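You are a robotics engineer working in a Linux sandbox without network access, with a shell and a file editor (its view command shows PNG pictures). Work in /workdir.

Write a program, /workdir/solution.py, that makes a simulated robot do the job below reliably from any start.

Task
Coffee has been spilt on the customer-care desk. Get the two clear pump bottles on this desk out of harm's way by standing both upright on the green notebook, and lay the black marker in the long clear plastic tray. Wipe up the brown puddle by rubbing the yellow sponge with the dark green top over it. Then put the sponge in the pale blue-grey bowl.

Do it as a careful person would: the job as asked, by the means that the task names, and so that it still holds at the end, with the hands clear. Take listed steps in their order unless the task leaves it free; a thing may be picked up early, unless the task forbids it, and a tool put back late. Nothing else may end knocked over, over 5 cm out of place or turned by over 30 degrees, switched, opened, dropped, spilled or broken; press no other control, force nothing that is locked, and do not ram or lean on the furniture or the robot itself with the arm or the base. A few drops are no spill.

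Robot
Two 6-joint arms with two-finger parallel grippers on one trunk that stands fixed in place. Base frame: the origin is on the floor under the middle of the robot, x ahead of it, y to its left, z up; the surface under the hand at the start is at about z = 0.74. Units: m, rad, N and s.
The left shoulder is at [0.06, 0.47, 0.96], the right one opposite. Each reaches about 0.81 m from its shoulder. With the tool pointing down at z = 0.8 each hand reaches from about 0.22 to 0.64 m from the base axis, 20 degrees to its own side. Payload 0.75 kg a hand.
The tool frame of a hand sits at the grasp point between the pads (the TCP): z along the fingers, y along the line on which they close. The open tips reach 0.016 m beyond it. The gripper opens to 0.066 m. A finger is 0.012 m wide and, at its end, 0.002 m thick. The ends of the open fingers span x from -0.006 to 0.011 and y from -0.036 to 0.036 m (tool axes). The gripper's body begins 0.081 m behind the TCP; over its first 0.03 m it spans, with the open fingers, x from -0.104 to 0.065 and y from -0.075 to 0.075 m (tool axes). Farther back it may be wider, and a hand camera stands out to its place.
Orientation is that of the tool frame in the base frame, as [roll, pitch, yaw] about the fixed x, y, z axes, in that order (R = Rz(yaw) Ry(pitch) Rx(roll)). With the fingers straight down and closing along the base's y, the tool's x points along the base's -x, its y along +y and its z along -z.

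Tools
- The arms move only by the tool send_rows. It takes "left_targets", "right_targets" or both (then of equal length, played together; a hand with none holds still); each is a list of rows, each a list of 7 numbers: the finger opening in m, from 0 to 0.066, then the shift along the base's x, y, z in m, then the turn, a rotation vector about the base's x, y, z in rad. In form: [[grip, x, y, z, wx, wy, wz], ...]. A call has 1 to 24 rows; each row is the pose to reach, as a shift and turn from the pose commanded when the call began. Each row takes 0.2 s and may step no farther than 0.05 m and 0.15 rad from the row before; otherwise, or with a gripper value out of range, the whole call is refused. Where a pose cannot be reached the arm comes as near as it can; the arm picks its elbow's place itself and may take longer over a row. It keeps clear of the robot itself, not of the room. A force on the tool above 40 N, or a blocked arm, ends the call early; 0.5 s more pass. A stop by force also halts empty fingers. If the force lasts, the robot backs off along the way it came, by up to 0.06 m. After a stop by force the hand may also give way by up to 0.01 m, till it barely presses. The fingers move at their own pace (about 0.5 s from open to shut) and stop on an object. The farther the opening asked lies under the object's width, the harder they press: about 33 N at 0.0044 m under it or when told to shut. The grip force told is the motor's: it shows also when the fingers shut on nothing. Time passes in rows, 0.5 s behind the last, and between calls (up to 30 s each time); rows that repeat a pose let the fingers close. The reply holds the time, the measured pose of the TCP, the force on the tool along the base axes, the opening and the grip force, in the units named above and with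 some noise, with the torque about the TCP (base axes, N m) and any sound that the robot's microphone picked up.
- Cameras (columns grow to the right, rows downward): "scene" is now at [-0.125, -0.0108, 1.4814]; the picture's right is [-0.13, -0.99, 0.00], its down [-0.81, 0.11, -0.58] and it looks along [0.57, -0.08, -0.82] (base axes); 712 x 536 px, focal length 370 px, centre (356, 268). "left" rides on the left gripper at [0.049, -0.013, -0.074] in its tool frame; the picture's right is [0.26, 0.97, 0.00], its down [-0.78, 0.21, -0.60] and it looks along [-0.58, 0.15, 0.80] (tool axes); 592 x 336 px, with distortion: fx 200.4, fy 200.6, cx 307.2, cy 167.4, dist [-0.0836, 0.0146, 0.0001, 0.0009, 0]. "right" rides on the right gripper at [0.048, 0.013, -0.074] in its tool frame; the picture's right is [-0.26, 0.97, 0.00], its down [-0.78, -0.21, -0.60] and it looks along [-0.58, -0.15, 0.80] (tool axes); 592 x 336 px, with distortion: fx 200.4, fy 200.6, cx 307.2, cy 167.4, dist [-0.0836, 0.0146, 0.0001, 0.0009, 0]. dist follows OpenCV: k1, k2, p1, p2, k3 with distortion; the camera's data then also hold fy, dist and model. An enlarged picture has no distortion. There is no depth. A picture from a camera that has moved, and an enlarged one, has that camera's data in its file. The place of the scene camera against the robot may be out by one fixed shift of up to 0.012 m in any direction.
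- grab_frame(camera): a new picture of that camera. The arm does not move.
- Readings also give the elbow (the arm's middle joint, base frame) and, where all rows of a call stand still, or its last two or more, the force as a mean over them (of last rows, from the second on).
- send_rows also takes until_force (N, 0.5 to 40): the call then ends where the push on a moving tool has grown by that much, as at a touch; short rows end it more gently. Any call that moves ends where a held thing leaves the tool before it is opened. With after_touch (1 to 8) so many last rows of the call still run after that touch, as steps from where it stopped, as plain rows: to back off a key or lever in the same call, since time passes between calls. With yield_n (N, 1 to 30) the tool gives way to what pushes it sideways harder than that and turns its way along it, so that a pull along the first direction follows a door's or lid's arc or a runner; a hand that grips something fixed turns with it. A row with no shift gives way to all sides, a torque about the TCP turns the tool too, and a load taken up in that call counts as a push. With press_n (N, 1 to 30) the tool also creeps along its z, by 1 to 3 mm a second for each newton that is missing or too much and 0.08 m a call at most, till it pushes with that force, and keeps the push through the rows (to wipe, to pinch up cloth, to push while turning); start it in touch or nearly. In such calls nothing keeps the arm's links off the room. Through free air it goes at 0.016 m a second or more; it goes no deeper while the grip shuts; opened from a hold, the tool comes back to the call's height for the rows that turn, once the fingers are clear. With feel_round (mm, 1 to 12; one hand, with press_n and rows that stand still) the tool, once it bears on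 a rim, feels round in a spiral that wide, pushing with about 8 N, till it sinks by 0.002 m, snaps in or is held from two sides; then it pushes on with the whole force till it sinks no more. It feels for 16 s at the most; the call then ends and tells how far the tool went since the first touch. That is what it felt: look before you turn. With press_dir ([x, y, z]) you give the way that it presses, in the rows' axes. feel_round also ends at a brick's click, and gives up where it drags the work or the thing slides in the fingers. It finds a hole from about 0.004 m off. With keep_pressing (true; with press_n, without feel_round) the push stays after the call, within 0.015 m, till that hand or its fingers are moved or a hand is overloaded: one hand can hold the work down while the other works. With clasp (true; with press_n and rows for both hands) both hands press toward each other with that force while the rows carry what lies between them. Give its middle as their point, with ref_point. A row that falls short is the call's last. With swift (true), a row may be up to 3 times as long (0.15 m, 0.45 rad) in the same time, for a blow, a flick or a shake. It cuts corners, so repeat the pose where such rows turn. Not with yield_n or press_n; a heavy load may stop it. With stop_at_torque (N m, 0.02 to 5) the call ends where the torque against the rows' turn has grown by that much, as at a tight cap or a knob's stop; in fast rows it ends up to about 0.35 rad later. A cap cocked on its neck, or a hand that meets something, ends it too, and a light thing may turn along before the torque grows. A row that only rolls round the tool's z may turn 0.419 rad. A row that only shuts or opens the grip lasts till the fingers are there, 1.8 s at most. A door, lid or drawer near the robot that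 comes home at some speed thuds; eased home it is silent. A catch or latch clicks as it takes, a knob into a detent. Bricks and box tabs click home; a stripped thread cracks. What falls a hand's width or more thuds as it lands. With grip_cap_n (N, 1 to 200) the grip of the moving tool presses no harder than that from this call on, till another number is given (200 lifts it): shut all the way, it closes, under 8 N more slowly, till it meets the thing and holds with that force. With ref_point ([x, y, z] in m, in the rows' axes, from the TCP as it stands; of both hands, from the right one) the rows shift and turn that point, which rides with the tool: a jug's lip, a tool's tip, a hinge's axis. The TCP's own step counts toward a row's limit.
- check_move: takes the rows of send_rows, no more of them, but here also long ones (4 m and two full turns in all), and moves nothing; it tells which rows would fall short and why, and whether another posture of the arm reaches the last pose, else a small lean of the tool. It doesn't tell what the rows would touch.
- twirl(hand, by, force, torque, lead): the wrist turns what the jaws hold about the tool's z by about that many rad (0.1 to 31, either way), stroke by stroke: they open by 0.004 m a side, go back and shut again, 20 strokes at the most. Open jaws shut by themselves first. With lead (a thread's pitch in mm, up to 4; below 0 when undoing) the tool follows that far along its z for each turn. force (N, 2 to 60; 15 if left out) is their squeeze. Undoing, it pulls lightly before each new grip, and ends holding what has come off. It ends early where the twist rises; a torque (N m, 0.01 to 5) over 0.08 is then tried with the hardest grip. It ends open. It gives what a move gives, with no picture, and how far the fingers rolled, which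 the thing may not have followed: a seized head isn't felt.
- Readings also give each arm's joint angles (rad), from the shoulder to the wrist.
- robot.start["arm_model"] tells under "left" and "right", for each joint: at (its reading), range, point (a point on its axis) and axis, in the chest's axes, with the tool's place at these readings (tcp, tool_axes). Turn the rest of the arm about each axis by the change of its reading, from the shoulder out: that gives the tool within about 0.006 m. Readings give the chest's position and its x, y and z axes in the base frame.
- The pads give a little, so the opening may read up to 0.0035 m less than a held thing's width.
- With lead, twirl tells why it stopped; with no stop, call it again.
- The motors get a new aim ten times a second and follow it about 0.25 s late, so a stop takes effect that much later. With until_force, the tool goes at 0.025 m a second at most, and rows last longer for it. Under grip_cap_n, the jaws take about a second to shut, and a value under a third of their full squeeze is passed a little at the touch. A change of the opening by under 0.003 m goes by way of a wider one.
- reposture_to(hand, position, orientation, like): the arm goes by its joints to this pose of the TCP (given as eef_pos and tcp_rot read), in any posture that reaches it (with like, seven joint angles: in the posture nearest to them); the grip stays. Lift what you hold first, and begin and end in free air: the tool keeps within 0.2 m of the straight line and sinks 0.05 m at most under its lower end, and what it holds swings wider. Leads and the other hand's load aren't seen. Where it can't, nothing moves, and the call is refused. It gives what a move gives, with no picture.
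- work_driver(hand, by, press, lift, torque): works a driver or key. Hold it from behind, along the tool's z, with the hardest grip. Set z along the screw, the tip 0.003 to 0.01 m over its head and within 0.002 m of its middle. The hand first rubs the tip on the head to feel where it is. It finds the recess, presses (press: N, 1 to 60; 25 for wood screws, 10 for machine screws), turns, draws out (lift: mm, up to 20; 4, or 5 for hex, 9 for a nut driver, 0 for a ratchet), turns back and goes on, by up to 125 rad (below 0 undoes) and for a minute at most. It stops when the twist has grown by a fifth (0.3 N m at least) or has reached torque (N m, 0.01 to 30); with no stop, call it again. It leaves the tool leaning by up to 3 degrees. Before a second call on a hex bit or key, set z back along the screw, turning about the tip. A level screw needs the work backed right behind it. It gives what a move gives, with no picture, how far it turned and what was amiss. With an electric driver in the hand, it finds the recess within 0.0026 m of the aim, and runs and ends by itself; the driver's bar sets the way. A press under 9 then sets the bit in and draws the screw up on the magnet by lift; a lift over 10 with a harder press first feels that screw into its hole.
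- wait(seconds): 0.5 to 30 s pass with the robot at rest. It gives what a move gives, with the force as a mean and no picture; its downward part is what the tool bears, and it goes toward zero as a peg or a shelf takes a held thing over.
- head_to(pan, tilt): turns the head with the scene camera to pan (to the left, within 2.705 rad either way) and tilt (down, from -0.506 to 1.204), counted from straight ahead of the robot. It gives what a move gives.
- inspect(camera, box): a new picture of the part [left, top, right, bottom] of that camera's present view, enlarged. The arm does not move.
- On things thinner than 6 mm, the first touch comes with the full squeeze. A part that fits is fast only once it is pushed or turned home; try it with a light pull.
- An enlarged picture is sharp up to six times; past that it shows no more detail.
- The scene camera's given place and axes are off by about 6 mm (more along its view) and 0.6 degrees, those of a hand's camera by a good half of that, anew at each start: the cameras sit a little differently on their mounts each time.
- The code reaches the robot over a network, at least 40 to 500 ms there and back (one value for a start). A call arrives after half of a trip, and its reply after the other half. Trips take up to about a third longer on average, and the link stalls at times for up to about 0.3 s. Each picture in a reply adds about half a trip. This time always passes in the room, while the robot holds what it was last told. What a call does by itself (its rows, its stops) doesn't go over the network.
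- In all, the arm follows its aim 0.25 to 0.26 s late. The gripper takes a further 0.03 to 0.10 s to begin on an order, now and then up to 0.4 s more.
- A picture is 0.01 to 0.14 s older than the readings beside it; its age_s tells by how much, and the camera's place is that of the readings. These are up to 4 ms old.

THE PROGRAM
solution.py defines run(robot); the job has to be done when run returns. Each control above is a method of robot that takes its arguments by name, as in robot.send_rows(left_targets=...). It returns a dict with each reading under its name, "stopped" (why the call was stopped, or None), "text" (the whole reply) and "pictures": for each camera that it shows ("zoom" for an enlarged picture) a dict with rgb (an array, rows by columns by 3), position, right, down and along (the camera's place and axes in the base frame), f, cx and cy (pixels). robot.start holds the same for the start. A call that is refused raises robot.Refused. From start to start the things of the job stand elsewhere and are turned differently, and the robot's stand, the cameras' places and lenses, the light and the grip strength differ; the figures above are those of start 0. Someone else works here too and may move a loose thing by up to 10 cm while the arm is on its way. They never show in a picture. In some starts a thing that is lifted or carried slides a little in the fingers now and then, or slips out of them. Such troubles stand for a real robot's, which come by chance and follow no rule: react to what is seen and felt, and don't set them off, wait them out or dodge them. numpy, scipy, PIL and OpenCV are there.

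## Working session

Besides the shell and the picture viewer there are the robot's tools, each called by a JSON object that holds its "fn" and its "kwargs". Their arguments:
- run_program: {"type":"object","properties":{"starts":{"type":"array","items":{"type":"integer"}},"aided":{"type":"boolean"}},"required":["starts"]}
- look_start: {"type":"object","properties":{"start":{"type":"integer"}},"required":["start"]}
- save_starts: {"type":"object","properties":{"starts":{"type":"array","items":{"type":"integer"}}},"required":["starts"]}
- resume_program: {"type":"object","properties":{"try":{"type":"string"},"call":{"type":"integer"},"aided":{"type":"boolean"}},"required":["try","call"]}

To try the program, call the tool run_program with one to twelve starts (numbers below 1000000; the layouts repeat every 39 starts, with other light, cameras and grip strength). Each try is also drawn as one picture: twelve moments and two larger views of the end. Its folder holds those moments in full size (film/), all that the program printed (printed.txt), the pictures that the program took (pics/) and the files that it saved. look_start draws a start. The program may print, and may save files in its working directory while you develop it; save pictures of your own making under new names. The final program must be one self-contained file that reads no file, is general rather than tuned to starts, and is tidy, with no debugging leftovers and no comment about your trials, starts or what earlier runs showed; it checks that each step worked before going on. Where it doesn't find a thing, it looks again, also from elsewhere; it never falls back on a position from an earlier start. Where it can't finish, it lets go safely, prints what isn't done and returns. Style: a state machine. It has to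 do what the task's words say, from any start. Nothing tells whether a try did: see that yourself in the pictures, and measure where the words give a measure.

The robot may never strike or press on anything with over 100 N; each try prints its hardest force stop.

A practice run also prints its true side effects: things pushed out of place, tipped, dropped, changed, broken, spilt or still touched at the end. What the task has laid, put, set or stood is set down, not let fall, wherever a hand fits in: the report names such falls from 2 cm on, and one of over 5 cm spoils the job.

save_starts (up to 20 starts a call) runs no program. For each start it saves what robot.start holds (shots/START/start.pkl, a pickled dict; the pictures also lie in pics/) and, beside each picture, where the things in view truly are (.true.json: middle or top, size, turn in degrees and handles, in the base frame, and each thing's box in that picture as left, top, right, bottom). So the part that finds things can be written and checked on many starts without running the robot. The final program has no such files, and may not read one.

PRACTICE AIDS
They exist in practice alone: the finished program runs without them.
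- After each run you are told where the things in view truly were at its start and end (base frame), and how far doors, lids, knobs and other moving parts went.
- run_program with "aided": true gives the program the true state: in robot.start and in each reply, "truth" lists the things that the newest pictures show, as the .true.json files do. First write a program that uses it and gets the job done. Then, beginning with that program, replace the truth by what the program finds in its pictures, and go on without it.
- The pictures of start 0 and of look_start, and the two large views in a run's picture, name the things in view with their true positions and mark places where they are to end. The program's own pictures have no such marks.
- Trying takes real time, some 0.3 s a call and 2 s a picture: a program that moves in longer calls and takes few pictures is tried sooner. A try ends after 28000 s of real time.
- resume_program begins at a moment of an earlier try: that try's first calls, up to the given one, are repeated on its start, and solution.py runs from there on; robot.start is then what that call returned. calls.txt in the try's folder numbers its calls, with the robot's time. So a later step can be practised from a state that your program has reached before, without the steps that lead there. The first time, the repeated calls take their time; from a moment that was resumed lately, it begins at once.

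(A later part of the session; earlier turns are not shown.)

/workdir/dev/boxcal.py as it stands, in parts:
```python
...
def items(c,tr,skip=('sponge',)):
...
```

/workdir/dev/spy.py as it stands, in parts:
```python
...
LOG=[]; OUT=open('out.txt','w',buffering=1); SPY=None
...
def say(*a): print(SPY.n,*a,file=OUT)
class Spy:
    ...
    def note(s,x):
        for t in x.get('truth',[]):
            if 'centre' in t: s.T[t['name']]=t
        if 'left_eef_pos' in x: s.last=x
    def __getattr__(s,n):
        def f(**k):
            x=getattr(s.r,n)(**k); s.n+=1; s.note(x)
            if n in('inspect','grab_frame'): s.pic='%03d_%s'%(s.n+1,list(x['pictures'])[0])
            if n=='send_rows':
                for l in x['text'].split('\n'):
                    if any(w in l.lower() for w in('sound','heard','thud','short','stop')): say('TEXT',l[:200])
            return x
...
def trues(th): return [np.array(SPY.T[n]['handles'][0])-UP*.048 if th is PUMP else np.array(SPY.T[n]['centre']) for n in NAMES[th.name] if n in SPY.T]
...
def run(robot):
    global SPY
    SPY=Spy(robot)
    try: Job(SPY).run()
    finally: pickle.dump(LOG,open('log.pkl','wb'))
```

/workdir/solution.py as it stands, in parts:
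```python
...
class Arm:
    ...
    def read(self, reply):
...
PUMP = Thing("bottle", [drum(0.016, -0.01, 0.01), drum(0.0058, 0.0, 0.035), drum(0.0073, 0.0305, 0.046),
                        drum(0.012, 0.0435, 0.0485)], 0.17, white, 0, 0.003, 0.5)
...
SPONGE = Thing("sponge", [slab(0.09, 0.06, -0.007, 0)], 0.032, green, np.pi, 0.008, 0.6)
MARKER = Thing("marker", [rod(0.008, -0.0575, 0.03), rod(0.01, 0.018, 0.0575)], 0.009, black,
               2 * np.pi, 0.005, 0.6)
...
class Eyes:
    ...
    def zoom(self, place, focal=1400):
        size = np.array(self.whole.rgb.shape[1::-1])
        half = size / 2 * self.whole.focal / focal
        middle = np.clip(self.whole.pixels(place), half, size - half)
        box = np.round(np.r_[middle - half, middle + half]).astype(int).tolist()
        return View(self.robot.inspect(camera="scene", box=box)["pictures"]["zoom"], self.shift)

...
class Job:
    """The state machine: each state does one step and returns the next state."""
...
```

View /workdir/dev/a.png

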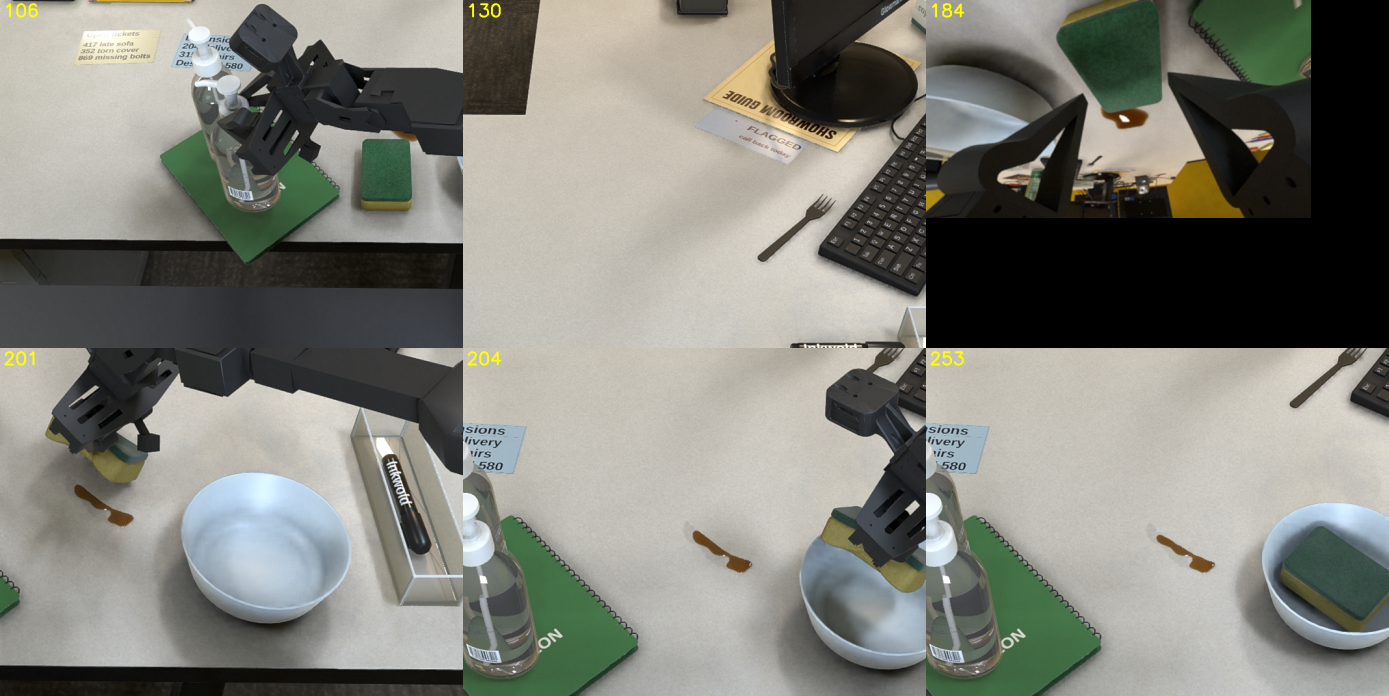

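```bash
cd /workdir/dev; python - <<'EOF'
s=open('spy.py').read()
s=s.replace("x=getattr(s.r,n)(**k); s.n+=1; s.note(x)","t=time.time(); x=getattr(s.r,n)(**k); s.n+=1; s.note(x); WALL[s.state,n]+=time.time()-t; CNT[s.state,n]+=1")
s=s.replace("LOG=[];","WALL=Counter(); CNT=Counter(); LOG=[];")
s=s.replace("finally: pickle.dump(LOG,open('log.pkl','wb'))","finally: pickle.dump(LOG,open('log.pkl','wb')); say('WALL',time.strftime('%H:%M:%S'),'cpu %.0f'%time.process_time(),*['%s/%s %d:%.0fs'%(k[0],k[1][:4],CNT[k],v) for k,v in WALL.items() if v>3])")
open('spy.py','w').write(s)
EOF
cat > e7.py <<'EOF'
def survey(s):
    SPY.state='survey'; e=s.eyes
    def keep(v,tag): LOG.append(dict(pic=SPY.pic,eye=v.eye,thing=tag,T=SPY.T,state='data'))
    for t in e.TILES: keep(e.zoom(t,780),'tile')
    for th in (PUMP,MARKER,SPONGE):
        for t in trues(th): keep(e.zoom(t),'close '+th.name)
Job.survey=survey
EOF
cat src/*.py spy.py e7.py > ../solution.py
```

```text
(no output)
```

{"fn": "run_program", "kwargs": {"starts": [29,36,14,17,10,26], "aided": true}}

```text
start 29: the program ran to its end; ended at 14 s after 15 calls; force stops 0; side effects: sponge was laid on the spill, not wiped over it; picture: runs/012_start29/film.png
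truly, at the start (base frame, m): front sanitizer bottle middle [0.365, 0.398, 0.835], turned 164.0 degrees; notebook middle [0.202, 0.321, 0.746], turned -35.0 degrees; back sanitizer bottle middle [0.574, 0.409, 0.831], turned -80.0 degrees; marker middle [0.539, 0.139, 0.749], turned -135.0 degrees; acrylic pen tray top [0.554, 0.016, 0.743], turned -135.0 degrees; sponge middle [0.269, 0.184, 0.756]; plastic bowl middle [0.399, 0.093, 0.768], turned -68.0 degrees; front sanitizer bottle pump middle [0.369, 0.4, 0.95], slid to -0.0 (shut 0.0, open 0.013); back sanitizer bottle pump middle [0.575, 0.405, 0.942], slid to -0.0 (shut 0.0, open 0.013); acrylic pen tray middle [0.554, 0.016, 0.764], turned -135.0 degrees; extension card middle [0.247, 0.545, 0.74], turned -49.0 degrees; marker cap middle [0.572, 0.105, 0.75], turned -135.0 degrees; ticket card middle [0.141, 0.665, 0.74], turned -42.0 degrees; pencil middle [0.227, 0.735, 0.743], turned -135.0 degrees
truly, at the end (base frame, m): front sanitizer bottle middle [0.365, 0.398, 0.835], turned 164.0 degrees; notebook middle [0.202, 0.321, 0.746], turned -35.0 degrees; back sanitizer bottle middle [0.574, 0.409, 0.831], turned -80.0 degrees; marker middle [0.539, 0.139, 0.749], turned -135.0 degrees; acrylic pen tray top [0.554, 0.016, 0.743], turned -135.0 degrees; sponge middle [0.269, 0.184, 0.756]; plastic bowl middle [0.399, 0.093, 0.768], turned -68.0 degrees; front sanitizer bottle pump middle [0.369, 0.4, 0.95], slid to -0.0 (shut 0.0, open 0.013); back sanitizer bottle pump middle [0.575, 0.405, 0.942], slid to -0.0 (shut 0.0, open 0.013); extension card middle [0.247, 0.545, 0.74], turned -49.0 degrees; pencil middle [0.227, 0.735, 0.743], turned -135.0 degrees; ticket card middle [0.141, 0.665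, 0.74], turned -42.0 degrees; pencil middle [0.255, 0.757, 0.743], turned -137.0 degrees; pencil middle [0.283, 0.779, 0.743], turned -140.0 degrees
truly, parts that move: front sanitizer bottle pump slides from 0 (shut) to 13 (open) mm: -0 at the start, -0 to -0 on the way, -0 at the end; back sanitizer bottle pump slides from 0 (shut) to 13 (open) mm: -0 at the start, -0 to -0 on the way, -0 at the end

start 36: the program ran to its end; ended at 20 s after 15 calls; force stops 0; side effects: sponge was laid on the spill, not wiped over it; picture: runs/012_start36/film.png
truly, at the start (base frame, m): front sanitizer bottle middle [0.547, 0.309, 0.835], turned 172.0 degrees; notebook middle [0.341, 0.455, 0.746], turned -121.0 degrees; back sanitizer bottle middle [0.644, 0.239, 0.831], turned 161.0 degrees; marker middle [0.48, 0.017, 0.749], turned -180.0 degrees; acrylic pen tray top [0.403, -0.08, 0.743], turned -180.0 degrees; sponge middle [0.281, 0.262, 0.756]; plastic bowl middle [0.34, 0.07, 0.768], turned 59.0 degrees; front sanitizer bottle pump middle [0.55, 0.312, 0.95], slid to -0.0 (shut 0.0, open 0.013); acrylic pen tray middle [0.403, -0.08, 0.764], turned -180.0 degrees; marker cap middle [0.479, -0.03, 0.75], turned -180.0 degrees; back sanitizer bottle pump middle [0.64, 0.24, 0.942], slid to -0.0 (shut 0.0, open 0.013); control key middle [0.591, -0.084, 0.754], slid to 0.0 (shut 0.0, open 0.003); shift key middle [0.61, -0.074, 0.755], slid to 0.0 (shut 0.0, open 0.003); caps key middle [0.616, -0.056, 0.756], slid to 0.0 (shut 0.0, open 0.003); tab key middle [0.625, -0.038, 0.757], slid to 0.0 (shut 0.0, open 0.003); tick key middle [0.632, -0.02, 0.758], slid to 0.0 (shut 0.0, open 0.003)
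truly, at the end (base frame, m): front sanitizer bottle middle [0.547, 0.309, 0.835], turned 172.0 degrees; notebook middle [0.341, 0.455, 0.746], turned -121.0 degrees; back sanitizer bottle middle [0.644, 0.239, 0.831], turned 161.0 degrees; marker middle [0.48, 0.017, 0.749], turned -180.0 degrees; acrylic pen tray top [0.403, -0.08, 0.743], turned -180.0 degrees; sponge middle [0.281, 0.262, 0.756]; plastic bowl middle [0.34, 0.07, 0.768], turned 59.0 degrees; front sanitizer bottle pump middle [0.55, 0.312, 0.95], slid to -0.0 (shut 0.0, open 0.013); chair left armrest middle [0.545, -0.604, 0.752], slid to 0.065 (shut 0.0, open 0.07); extension card middle [0.56, 0.51, 0.74], turned -94.0 degrees; back sanitizer bottle pump middle [0.64, 0.24, 0.942], slid to -0.0 (shut 0.0, open 0.013); ticket card middle [0.57, 0.67, 0.74], turned -87.0 degrees
truly, parts that move: front sanitizer bottle pump slides from 0 (shut) to 13 (open) mm: -0 at the start, -0 to -0 on the way, -0 at the end; back sanitizer bottle pump slides from 0 (shut) to 13 (open) mm: -0 at the start, -0 to -0 on the way, -0 at the end; control key slides from 0 (shut) to 3 (open) mm: 0 at the start, 0 to 0 on the way, 0 at the end; shift key slides from 0 (shut) to 3 (open) mm: 0 at the start, 0 to 0 on the way, 0 at the end; caps key slides from 0 (shut) to 3 (open) mm: 0 at the start, 0 to 0 on the way, 0 at the end; tab key slides from 0 (shut) to 3 (open) mm: 0 at the start, 0 to 0 on the way, 0 at the end; tick key slides from 0 (shut) to 3 (open) mm: 0 at the start, 0 to 0 on the way, 0 at the end; function key slides from 0 (shut) to 3 (open) mm: 0 at the start, 0 to 0 on the way, 0 at the end

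start 14: the program ran to its end; ended at 16 s after 14 calls; force stops 0; side effects: sponge was laid on the spill, not wiped over it; picture: runs/012_start14/film.png
truly, at the start (base frame, m): front sanitizer bottle middle [0.522, 0.119, 0.835], turned -175.0 degrees; notebook middle [0.31, 0.293, 0.746], turned 84.0 degrees; back sanitizer bottle middle [0.625, 0.074, 0.831], turned -32.0 degrees; marker middle [0.48, -0.183, 0.749], turned -180.0 degrees; acrylic pen tray top [0.402, -0.28, 0.743], turned 180.0 degrees; sponge middle [0.258, 0.06, 0.756]; plastic bowl middle [0.336, -0.114, 0.768], turned -79.0 degrees; front sanitizer bottle pump middle [0.525, 0.122, 0.95], slid to -0.0 (shut 0.0, open 0.013); back sanitizer bottle pump middle [0.629, 0.072, 0.942], slid to -0.0 (shut 0.0, open 0.013); extension card middle [0.56, 0.31, 0.74], turned -94.0 degrees; acrylic pen tray middle [0.402, -0.28, 0.764], turned 180.0 degrees; marker cap middle [0.479, -0.231, 0.75], turned -180.0 degrees; ticket card middle [0.57, 0.47, 0.74], turned -87.0 degrees; control key middle [0.591, -0.284, 0.754], slid to 0.0 (shut 0.0, open 0.003); tick key middle [0.632, -0.22, 0.758], slid to 0.0 (shut 0.0, open 0.003); tab key middle [0.625, -0.239, 0.757], slid to 0.0 (shut 0.0, open 0.003)
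truly, at the end (base frame, m): front sanitizer bottle middle [0.522, 0.119, 0.835], turned -175.0 degrees; notebook middle [0.31, 0.293, 0.746], turned 84.0 degrees; back sanitizer bottle middle [0.625, 0.074, 0.831], turned -32.0 degrees; marker middle [0.48, -0.183, 0.749], turned -180.0 degrees; acrylic pen tray top [0.402, -0.28, 0.743], turned 180.0 degrees; sponge middle [0.258, 0.06, 0.756]; plastic bowl middle [0.336, -0.114, 0.768], turned -79.0 degrees; acrylic pen tray middle [0.402, -0.28, 0.764], turned 180.0 degrees; ticket card middle [0.57, 0.47, 0.74], turned -87.0 degrees
truly, parts that move: front sanitizer bottle pump slides from 0 (shut) to 13 (open) mm: -0 at the start, -0 to -0 on the way, -0 at the end; back sanitizer bottle pump slides from 0 (shut) to 13 (open) mm: -0 at the start, -0 to -0 on the way, -0 at the end; control key slides from 0 (shut) to 3 (open) mm: 0 at the start, 0 to 0 on the way, 0 at the end; tick key slides from 0 (shut) to 3 (open) mm: 0 at the start, 0 to 0 on the way, 0 at the end; tab key slides from 0 (shut) to 3 (open) mm: 0 at the start, 0 to 0 on the way, 0 at the end; caps key slides from 0 (shut) to 3 (open) mm: 0 at the start, 0 to 0 on the way, 0 at the end

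start 17: the program ran to its end; ended at 13 s after 14 calls; force stops 0; side effects: sponge was laid on the spill, not wiped over it; picture: runs/012_start17/film.png
truly, at the start (base frame, m): front sanitizer bottle middle [0.571, -0.044, 0.835], turned 30.0 degrees; notebook middle [0.366, 0.177, 0.746], turned 33.0 degrees; back sanitizer bottle middle [0.606, -0.139, 0.831], turned 76.0 degrees; marker middle [0.53, -0.333, 0.749], turned -180.0 degrees; acrylic pen tray top [0.452, -0.43, 0.743], turned 180.0 degrees; sponge middle [0.333, -0.121, 0.756]; plastic bowl middle [0.39, -0.26, 0.768], turned 180.0 degrees; back sanitizer bottle pump middle [0.607, -0.135, 0.942], slid to -0.0 (shut 0.0, open 0.013); front sanitizer bottle pump middle [0.57, -0.048, 0.95], slid to -0.0 (shut 0.0, open 0.013); mug middle [0.64, 0.63, 0.787], turned 20.0 degrees; acrylic pen tray middle [0.452, -0.43, 0.764], turned 180.0 degrees; marker cap middle [0.529, -0.381, 0.75], turned -180.0 degrees; coaching phone speaker key middle [0.691, 0.731, 0.78], slid to 0.0 (shut 0.0, open 0.002); coaching phone mute key middle [0.709, 0.731, 0.801], slid to 0.0 (shut 0.0, open 0.002); coaching phone hold key middle [0.727, 0.731, 0.823], slid to 0.0 (shut 0.0, open 0.002); coaching phone hash key middle [0.691, 0.765, 0.78], slid to 0.0 (shut 0.0, open 0.002)
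truly, at the end (base frame, m): front sanitizer bottle middle [0.571, -0.044, 0.835], turned 30.0 degrees; notebook middle [0.366, 0.177, 0.746], turned 33.0 degrees; back sanitizer bottle middle [0.606, -0.139, 0.831], turned 76.0 degrees; marker middle [0.53, -0.333, 0.749], turned -180.0 degrees; acrylic pen tray top [0.452, -0.43, 0.743], turned 180.0 degrees; sponge middle [0.333, -0.121, 0.756]; plastic bowl middle [0.39, -0.26, 0.768], turned 180.0 degrees; acrylic pen tray middle [0.452, -0.43, 0.764], turned 180.0 degrees; marker cap middle [0.529, -0.381, 0.75], turned -180.0 degrees; mug middle [0.64, 0.63, 0.787], turned 20.0 degrees
truly, parts that move: back sanitizer bottle pump slides from 0 (shut) to 13 (open) mm: -0 at the start, -0 to -0 on the way, -0 at the end; front sanitizer bottle pump slides from 0 (shut) to 13 (open) mm: -0 at the start, -0 to -0 on the way, -0 at the end; coaching phone speaker key slides from 0 (shut) to 2 (open) mm: 0 at the start, 0 to 0 on the way, 0 at the end; coaching phone mute key slides from 0 (shut) to 2 (open) mm: 0 at the start, 0 to 0 on the way, 0 at the end; coaching phone hold key slides from 0 (shut) to 2 (open) mm: 0 at the start, 0 to 0 on the way, 0 at the end; coaching phone hash key slides from 0 (shut) to 2 (open) mm: 0 at the start, 0 to 0 on the way, 0 at the end; control key slides from 0 (shut) to 3 (open) mm: 0 at the start, 0 to 0 on the way, 0 at the end; caps key slides from 0 (shut) to 3 (open) mm: 0 at the start, 0 to 0 on the way, 0 at the end

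start 10: the program ran to its end; ended at 15 s after 14 calls; force stops 0; side effects: sponge was laid on the spill, not wiped over it; picture: runs/012_start10/film.png
truly, at the start (base frame, m): front sanitizer bottle middle [0.478, 0.015, 0.835], turned -108.0 degrees; notebook middle [0.31, 0.245, 0.746], turned -78.0 degrees; back sanitizer bottle middle [0.483, -0.109, 0.831], turned 86.0 degrees; marker middle [0.43, -0.283, 0.749], turned -180.0 degrees; acrylic pen tray top [0.352, -0.38, 0.743], turned 180.0 degrees; sponge middle [0.271, 0.024, 0.756]; plastic bowl middle [0.288, -0.229, 0.768], turned 12.0 degrees; front sanitizer bottle pump middle [0.476, 0.019, 0.95], slid to -0.0 (shut 0.0, open 0.013); back sanitizer bottle pump middle [0.483, -0.105, 0.942], slid to -0.0 (shut 0.0, open 0.013); marker cap middle [0.429, -0.33, 0.75], turned -180.0 degrees; acrylic pen tray middle [0.352, -0.38, 0.764], turned 180.0 degrees; extension card middle [0.51, 0.21, 0.74], turned -94.0 degrees; control key middle [0.541, -0.384, 0.754], slid to 0.0 (shut 0.0, open 0.003); caps key middle [0.566, -0.356, 0.756], slid to 0.0 (shut 0.0, open 0.003); shift key middle [0.559, -0.374, 0.755], slid to 0.0 (shut 0.0, open 0.003); tab key middle [0.575, -0.339, 0.757], slid to 0.0 (shut 0.0, open 0.003)
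truly, at the end (base frame, m): front sanitizer bottle middle [0.478, 0.015, 0.835], turned -108.0 degrees; notebook middle [0.31, 0.245, 0.746], turned -78.0 degrees; back sanitizer bottle middle [0.483, -0.109, 0.831], turned 86.0 degrees; marker middle [0.43, -0.283, 0.749], turned -180.0 degrees; acrylic pen tray top [0.352, -0.38, 0.743], turned 180.0 degrees; sponge middle [0.271, 0.024, 0.756]; plastic bowl middle [0.288, -0.229, 0.768], turned 12.0 degrees; acrylic pen tray middle [0.352, -0.38, 0.764], turned 180.0 degrees; mug middle [0.54, 0.68, 0.787], turned 20.0 degrees; marker cap middle [0.429, -0.33, 0.75], turned -180.0 degrees; control key middle [0.541, -0.384, 0.754], slid to 0.0 (shut 0.0, open 0.003); function key middle [0.561, -0.398, 0.754], slid to 0.0 (shut 0.0, open 0.003); ticket card middle [0.52, 0.37, 0.74], turned -87.0 degrees; shift key middle [0.559, -0.374, 0.755], slid to 0.0 (shut 0.0, open 0.003); alt key middle [0.58, -0.411, 0.754], slid to 0.0 (shut 0.0, open 0.003); open slim can middle [0.664, -0.53, 0.817], turned -143.0 degrees
truly, parts that move: front sanitizer bottle pump slides from 0 (shut) to 13 (open) mm: -0 at the start, -0 to -0 on the way, -0 at the end; back sanitizer bottle pump slides from 0 (shut) to 13 (open) mm: -0 at the start, -0 to -0 on the way, -0 at the end; control key slides from 0 (shut) to 3 (open) mm: 0 at the start, 0 to 0 on the way, 0 at the end; caps key slides from 0 (shut) to 3 (open) mm: 0 at the start, 0 to 0 on the way, 0 at the end; shift key slides from 0 (shut) to 3 (open) mm: 0 at the start, 0 to 0 on the way, 0 at the end; tab key slides from 0 (shut) to 3 (open) mm: 0 at the start, 0 to 0 on the way, 0 at the end; tick key slides from 0 (shut) to 3 (open) mm: 0 at the start,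 0 to 0 on the way, 0 at the end; function key slides from 0 (shut) to 3 (open) mm: 0 at the start, 0 to 0 on the way, 0 at the end

start 26: the program ran to its end; ended at 15 s after 15 calls; force stops 0; side effects: sponge was laid on the spill, not wiped over it; picture: runs/012_start26/film.png
truly, at the start (base frame, m): front sanitizer bottle middle [0.54, 0.081, 0.835], turned 63.0 degrees; notebook middle [0.402, 0.33, 0.746], turned -164.0 degrees; back sanitizer bottle middle [0.63, 0.054, 0.831], turned -74.0 degrees; marker middle [0.48, -0.183, 0.749], turned -180.0 degrees; acrylic pen tray top [0.403, -0.28, 0.743], turned -180.0 degrees; sponge middle [0.31, 0.092, 0.756]; plastic bowl middle [0.356, -0.106, 0.768], turned -12.0 degrees; front sanitizer bottle pump middle [0.541, 0.077, 0.95], slid to -0.0 (shut 0.0, open 0.013); back sanitizer bottle pump middle [0.631, 0.05, 0.942], slid to -0.0 (shut 0.0, open 0.013); acrylic pen tray middle [0.403, -0.28, 0.764], turned -180.0 degrees; marker cap middle [0.479, -0.23, 0.75], turned -180.0 degrees; extension card middle [0.56, 0.31, 0.74], turned -94.0 degrees; tick key middle [0.632, -0.22, 0.758], slid to 0.0 (shut 0.0, open 0.003); escape key middle [0.644, -0.202, 0.759], slid to 0.0 (shut 0.0, open 0.003); control key middle [0.591, -0.284, 0.754], slid to 0.0 (shut 0.0, open 0.003); tab key middle [0.625, -0.238, 0.757], slid to 0.0 (shut 0.0, open 0.003)
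truly, at the end (base frame, m): front sanitizer bottle middle [0.54, 0.081, 0.835], turned 63.0 degrees; notebook middle [0.402, 0.33, 0.746], turned -164.0 degrees; back sanitizer bottle middle [0.63, 0.054, 0.831], turned -74.0 degrees; marker middle [0.48, -0.183, 0.749], turned -180.0 degrees; acrylic pen tray top [0.403, -0.28, 0.743], turned -180.0 degrees; sponge middle [0.31, 0.092, 0.756]; plastic bowl middle [0.356, -0.106, 0.768], turned -12.0 degrees; acrylic pen tray middle [0.403, -0.28, 0.764], turned -180.0 degrees; ticket card middle [0.57, 0.47, 0.74], turned -87.0 degrees
truly, parts that move: front sanitizer bottle pump slides from 0 (shut) to 13 (open) mm: -0 at the start, -0 to -0 on the way, -0 at the end; back sanitizer bottle pump slides from 0 (shut) to 13 (open) mm: -0 at the start, -0 to -0 on the way, -0 at the end; tick key slides from 0 (shut) to 3 (open) mm: 0 at the start, 0 to 0 on the way, 0 at the end; escape key slides from 0 (shut) to 3 (open) mm: 0 at the start, 0 to 0 on the way, 0 at the end; control key slides from 0 (shut) to 3 (open) mm: 0 at the start, 0 to 0 on the way, 0 at the end; tab key slides from 0 (shut) to 3 (open) mm: 0 at the start, 0 to 0 on the way, 0 at the end; caps key slides from 0 (shut) to 3 (open) mm: 0 at the start, 0 to 0 on the way, 0 at the end
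```

```bash
cd /workdir/runs; grep WALL 012*/out.txt
```

```text
012_start10/out.txt:14 WALL 02:26:19 cpu 1 begin/grab 3:4s begin/send 2:8s survey/insp 6:7s
012_start14/out.txt:14 WALL 02:26:51 cpu 1 begin/grab 3:4s begin/send 2:9s survey/insp 6:6s
012_start17/out.txt:14 WALL 02:26:17 cpu 1 begin/grab 3:4s begin/send 2:7s survey/insp 6:7s
012_start26/out.txt:15 WALL 02:26:20 cpu 1 begin/grab 3:4s begin/send 3:11s survey/insp 6:7s
012_start29/out.txt:15 WALL 02:26:18 cpu 1 begin/grab 3:3s begin/send 3:10s survey/insp 6:6s
012_start36/out.txt:15 WALL 02:26:55 cpu 1 begin/grab 3:5s begin/send 3:10s survey/insp 6:8s
```

```bash
cd /workdir/dev; wc -l src/*.py *.py; cat src/a_head.py src/b_arm.py
```

```text
    59 src/a_head.py
   182 src/b_arm.py
   216 src/c_see.py
   144 src/d_eyes.py
   191 src/e_plan.py
   358 src/f_job.py
    90 an1.py
    35 an2.py
    38 an3.py
    48 an4.py
     8 an5.py
    24 an6.py
    18 an7.py
   161 b_arm_old.py
    53 base0.py
    40 boxcal.py
    10 common.py
    29 e1.py
    30 e2.py
    29 e3.py
    26 e4.py
    34 e5.py
    23 e6.py
     7 e7.py
    27 ehelp.py
    29 lib.py
    10 lv.py
    13 mont.py
     5 pv.py
    62 spy.py
    10 t1.py
    11 t2.py
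    34 t3.py
    22 t4.py
    24 t5.py
  2100 total
"""Clear the customer-care desk and wipe up the coffee.

A state machine stands both pump bottles on the notebook, lays the marker in
the tray, wipes the puddle with the sponge and puts the sponge in the bowl.
The head camera finds the things and checks every step; the hand cameras guide
the last centimetres, since the arms' readings are only roughly true.
"""
from collections import Counter, namedtuple
from contextlib import suppress

import cv2
import numpy as np
from scipy.ndimage import map_coordinates
from scipy.spatial import KDTree
from scipy.spatial.transform import Rotation

DESK = 0.74
UP = np.array([0.0, 0.0, 1.0])
OPEN = 0.066
TIP = 0.016                       # the fingertips reach this far beyond the TCP
DOWN = np.pi / 2                  # pitch of a tool that points straight down


class Setback(Exception):
    """A step did not work out; the state machine decides how to go on."""


def turn(vector):
    return cv2.Rodrigues(np.asarray(vector, float))[0]


def turn_vector(matrix):
    return Rotation.from_matrix(matrix).as_rotvec()


def unit(vectors):
    return vectors / np.linalg.norm(vectors, axis=-1, keepdims=True)


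def level(angle):
    return np.array([np.cos(angle), np.sin(angle), 0.0])


def bearing(vector):
    return np.arctan2(vector[1], vector[0])


def wrap(angle, period=2 * np.pi):
    return (angle + period / 2) % period - period / 2


def at(place, z):
    return np.array([place[0], place[1], z])


def apart(a, b):
    return np.hypot(a[0] - b[0], a[1] - b[1])


# ---------------------------------------------------------------- the arms

# The fingers always close along a level line. pitch: how far they point down;
# swing: how far they are turned from the line that leads out from the shoulder.
Pose = namedtuple("Pose", "place pitch swing")


def shifted(pose, shift):
    return pose._replace(place=pose.place + shift)


def lined(poses, step):
    """The straight ways through these poses in short steps, without the first pose."""
    path = []
    for a, b in zip(poses, poses[1:]):
        count = int(max(np.linalg.norm(b.place - a.place), abs(b.pitch - a.pitch) / 4,
                        abs(b.swing - a.swing) / 5) / step) + 1
        path += [Pose(*(u + (v - u) * k / count for u, v in zip(a, b))) for k in range(1, count + 1)]
    return path


class Arm:
    """One arm and its gripper.

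    The joints stick, so each is aimed beyond its goal by a lead that depends
    on its load and direction and is learnt from every free move.
    """

    UPPER, CRANK, FORE, HAND = 0.30585, 0.196, 0.3, 0.1998
    TOOL = np.array([[0.0, 0.0, 1.0], [0.0, 1.0, 0.0], [-1.0, 0.0, 0.0]])
    LEAD = np.array([[-2.3, -11, 0, 0, -5.5, -3], [2.3, 1, 1, 0, 0.5, 3]]) * 1e-3
    LEAD_PER_NM = np.array([[0, -3.5, -3, 0, 0, 0], [0, -0.7, 0, 0, 0, 0]]) * 1e-3

    def __init__(self, robot, side):
        self.robot, self.side = robot, side
        outward = 1 if side == "left" else -1
        self.shoulder = np.array([0.06, 0.47 * outward, 0.96])
        self.rest = Pose(np.array([0.33, 0.52 * outward, 1.08]), DOWN, 0.0)
        self.learnt = np.zeros((2, 6))
        self.grip, self.load = OPEN, 0.0
        self.aim = None
        self.read(robot.start)

    def read(self, reply):
        def value(name):
            return np.array(reply[f"{self.side}_{name}"])
        self.place, self.angles, self.posture = value("eef_pos"), value("tcp_rot"), value("joint angles")
        self.axes = Rotation.from_euler("xyz", self.angles).as_matrix()
        self.gap, self.squeeze = float(value("finger_gap")), float(value("gripper_force"))
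        ahead = np.cross(self.axes[:, 1], UP)
        pose = self.facing(self.place, np.arctan2(-self.axes[2, 2], self.axes[:, 2] @ ahead), bearing(ahead))
        straight = pose.pitch < 1.0 and abs(pose.swing) < 0.1
        self.pose = pose._replace(swing=0.0) if straight else pose

    def facing(self, place, pitch, heading):
        return Pose(place, pitch, wrap(heading - bearing(place - self.shoulder)))

    def heading(self, pose):
        return bearing(pose.place - self.shoulder) + pose.swing

    def tool(self, pose):
        return turn(UP * self.heading(pose)) @ turn([0, pose.pitch, 0]) @ self.TOOL

    def wrist(self, pose):
        """The wrist's place from the shoulder."""
        fingers = level(self.heading(pose)) * np.cos(pose.pitch) - UP * np.sin(pose.pitch)
        return pose.place - self.HAND * fingers - self.shoulder

    def stretch(self, pose):
        return np.linalg.norm(self.wrist(pose))

    def forward(self, q):
        """Place and axes of the tool at these joint angles."""
        waist = turn(UP * q[0])
        fore = waist @ turn([0, q[1] + q[2] - np.pi / 2, 0])
        axes = fore @ turn([q[3], 0, 0]) @ turn([0, q[4], 0]) @ turn([q[5], 0, 0]) @ self.TOOL
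        upper = waist @ [np.sin(q[1] + self.CRANK), 0, np.cos(q[1] + self.CRANK)]
        place = self.shoulder + self.UPPER * upper + self.FORE * fore[:, 0] + self.HAND * axes[:, 2]
        return place, axes

    def inverse(self, pose):
        wrist, a, b = self.wrist(pose), self.UPPER, self.FORE
        span = np.clip(np.linalg.norm(wrist), 0.1, 0.6)
        lean = (np.arctan2(np.hypot(*wrist[:2]), wrist[2])
                - np.arccos((a * a + span * span - b * b) / (2 * a * span)))
        bend = np.pi - np.arccos((a * a + b * b - span * span) / (2 * a * b))
        fore = turn(UP * bearing(wrist)) @ turn([0, lean + bend - np.pi / 2, 0])
        rest = fore.T @ self.tool(pose) @ self.TOOL.T
        twist = wrap(np.arctan2(rest[1, 0], -rest[2, 0]), np.pi)
        rest = turn([-twist, 0, 0]) @ rest
        return np.array([bearing(wrist), lean - self.CRANK, bend + self.CRANK, twist,
                         np.arctan2(-rest[2, 0], rest[0, 0]), np.arctan2(-rest[1, 2], rest[1, 1])])

    def leads(self, q):
        """How far beyond its goal each joint is aimed, going down (row 0) and up (row 1)."""
        upper, fore = np.sin(q[1] + self.CRANK), np.sin(q[1] + q[2])
        hand = fore * np.cos(q[4]) + np.cos(q[1] + q[2]) * np.sin(q[4]) * np.cos(q[3])
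        torque = np.zeros(6)
        torque[4] = (0.9 + self.load * self.HAND) * hand
        torque[2] = (4.5 + self.load * self.FORE) * fore + torque[4]
        torque[1] = (7.9 + self.load * self.UPPER) * upper + torque[2]
        return self.LEAD + self.LEAD_PER_NM * torque + self.learnt

    def anchor(self):
        """Command the present pose outright, so that the aim is known."""
        self.aim = self.place.copy(), self.axes.copy()
        try:
            self.read(self.robot.reposture_to(
                hand=self.side, position=self.place.tolist(), orientation=self.angles.tolist(),
                like=self.posture.tolist()))
        except self.robot.Refused as refusal:
            print(f"The {self.side} arm keeps its aim: {refusal}")

    def play(self, aims, **options):
        """Send tool poses as rows, split so as to keep within a row's limits."""
        poses, last = [], self.aim
        for place, axes in aims:
            shift, twist = place - last[0], turn_vector(axes @ last[1].T)
            parts = int(max(np.linalg.norm(shift) / 0.049, np.linalg.norm(twist) / 0.145)) + 1
            poses += [(last[0] + shift * k / parts, turn(twist * k / parts) @ last[1])
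                      for k in range(1, parts + 1)]
            last = poses[-1]
        for first in range(0, len(poses), 24):
            batch = poses[first:first + 24]
            rows = [np.r_[self.grip, place - self.aim[0], turn_vector(axes @ self.aim[1].T)].tolist()
                    for place, axes in batch]
            reply = self.robot.send_rows(**{f"{self.side}_targets": rows}, **options)
            self.read(reply)
            self.aim = batch[-1]
            if reply["stopped"]:
                self.anchor()
                raise Setback(reply["stopped"])

    def follow(self, path, learn):
        """Run through joint angles, then slacken so that the arm stays where it is."""
        start = reached = self.inverse(self.pose)
        way, aims = np.zeros(6), []
        for q in path:
            step = np.where(abs(q - reached) > 0.0015, q - reached, 0.0)
            way = np.where(step != 0, np.sign(step), way)
            low, high = self.leads(q)
            lead = (low + high) / 2 + way * (high - low) / 2
            if not aims:
                aims.append(reached + lead)
            reached = reached + step
            aims.append(reached + lead)
        aims += [aims[-1]] * 2 + [reached + self.leads(reached).mean(0)]
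        self.play([self.forward(q) for q in aims])
        if learn:
            end = self.inverse(self.pose)
            miss = np.clip(reached - end, -0.012, 0.012) * np.where(abs(end - start) < 0.0015, 1.0, 0.4)
            for j in (0, 1, 2, 4):
                self.learnt[int(way[j] > 0), j] += miss[j] * abs(way[j])
            self.learnt = np.clip(self.learnt, -0.025, 0.025)

    def go(self, *poses, step=0.025, learn=True):
        if max(self.stretch(pose) for pose in poses) > 0.597:
            raise Setback(f"the {self.side} arm cannot reach there")
        self.follow([self.inverse(pose) for pose in lined([self.pose, *poses], step)], learn)

    def settle(self, pose, within=0.002):
        """Go to a pose and correct until the reading is near enough."""
        for _ in range(4):
            self.go(pose, step=0.01)
            if np.linalg.norm(self.place - pose.place) < within:
                break

    def lower(self, pose, lowest, give=0.004):
        """Sink from a pose until something holds the tool up; tell whether it does."""
        height, held = pose.place[2], False
        while height > lowest and not held:
            height, before = max(height - 0.005, lowest), self.place[2]
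            self.go(pose._replace(place=at(pose.place, height)), step=0.005, learn=False)
            held = self.place[2] - height > give and before - self.place[2] < 0.003
        self.go(self.pose, learn=False)
        return held

    def jaws(self, opening, **options):
        self.grip = opening
        self.play([self.aim] * 2, **options)
```

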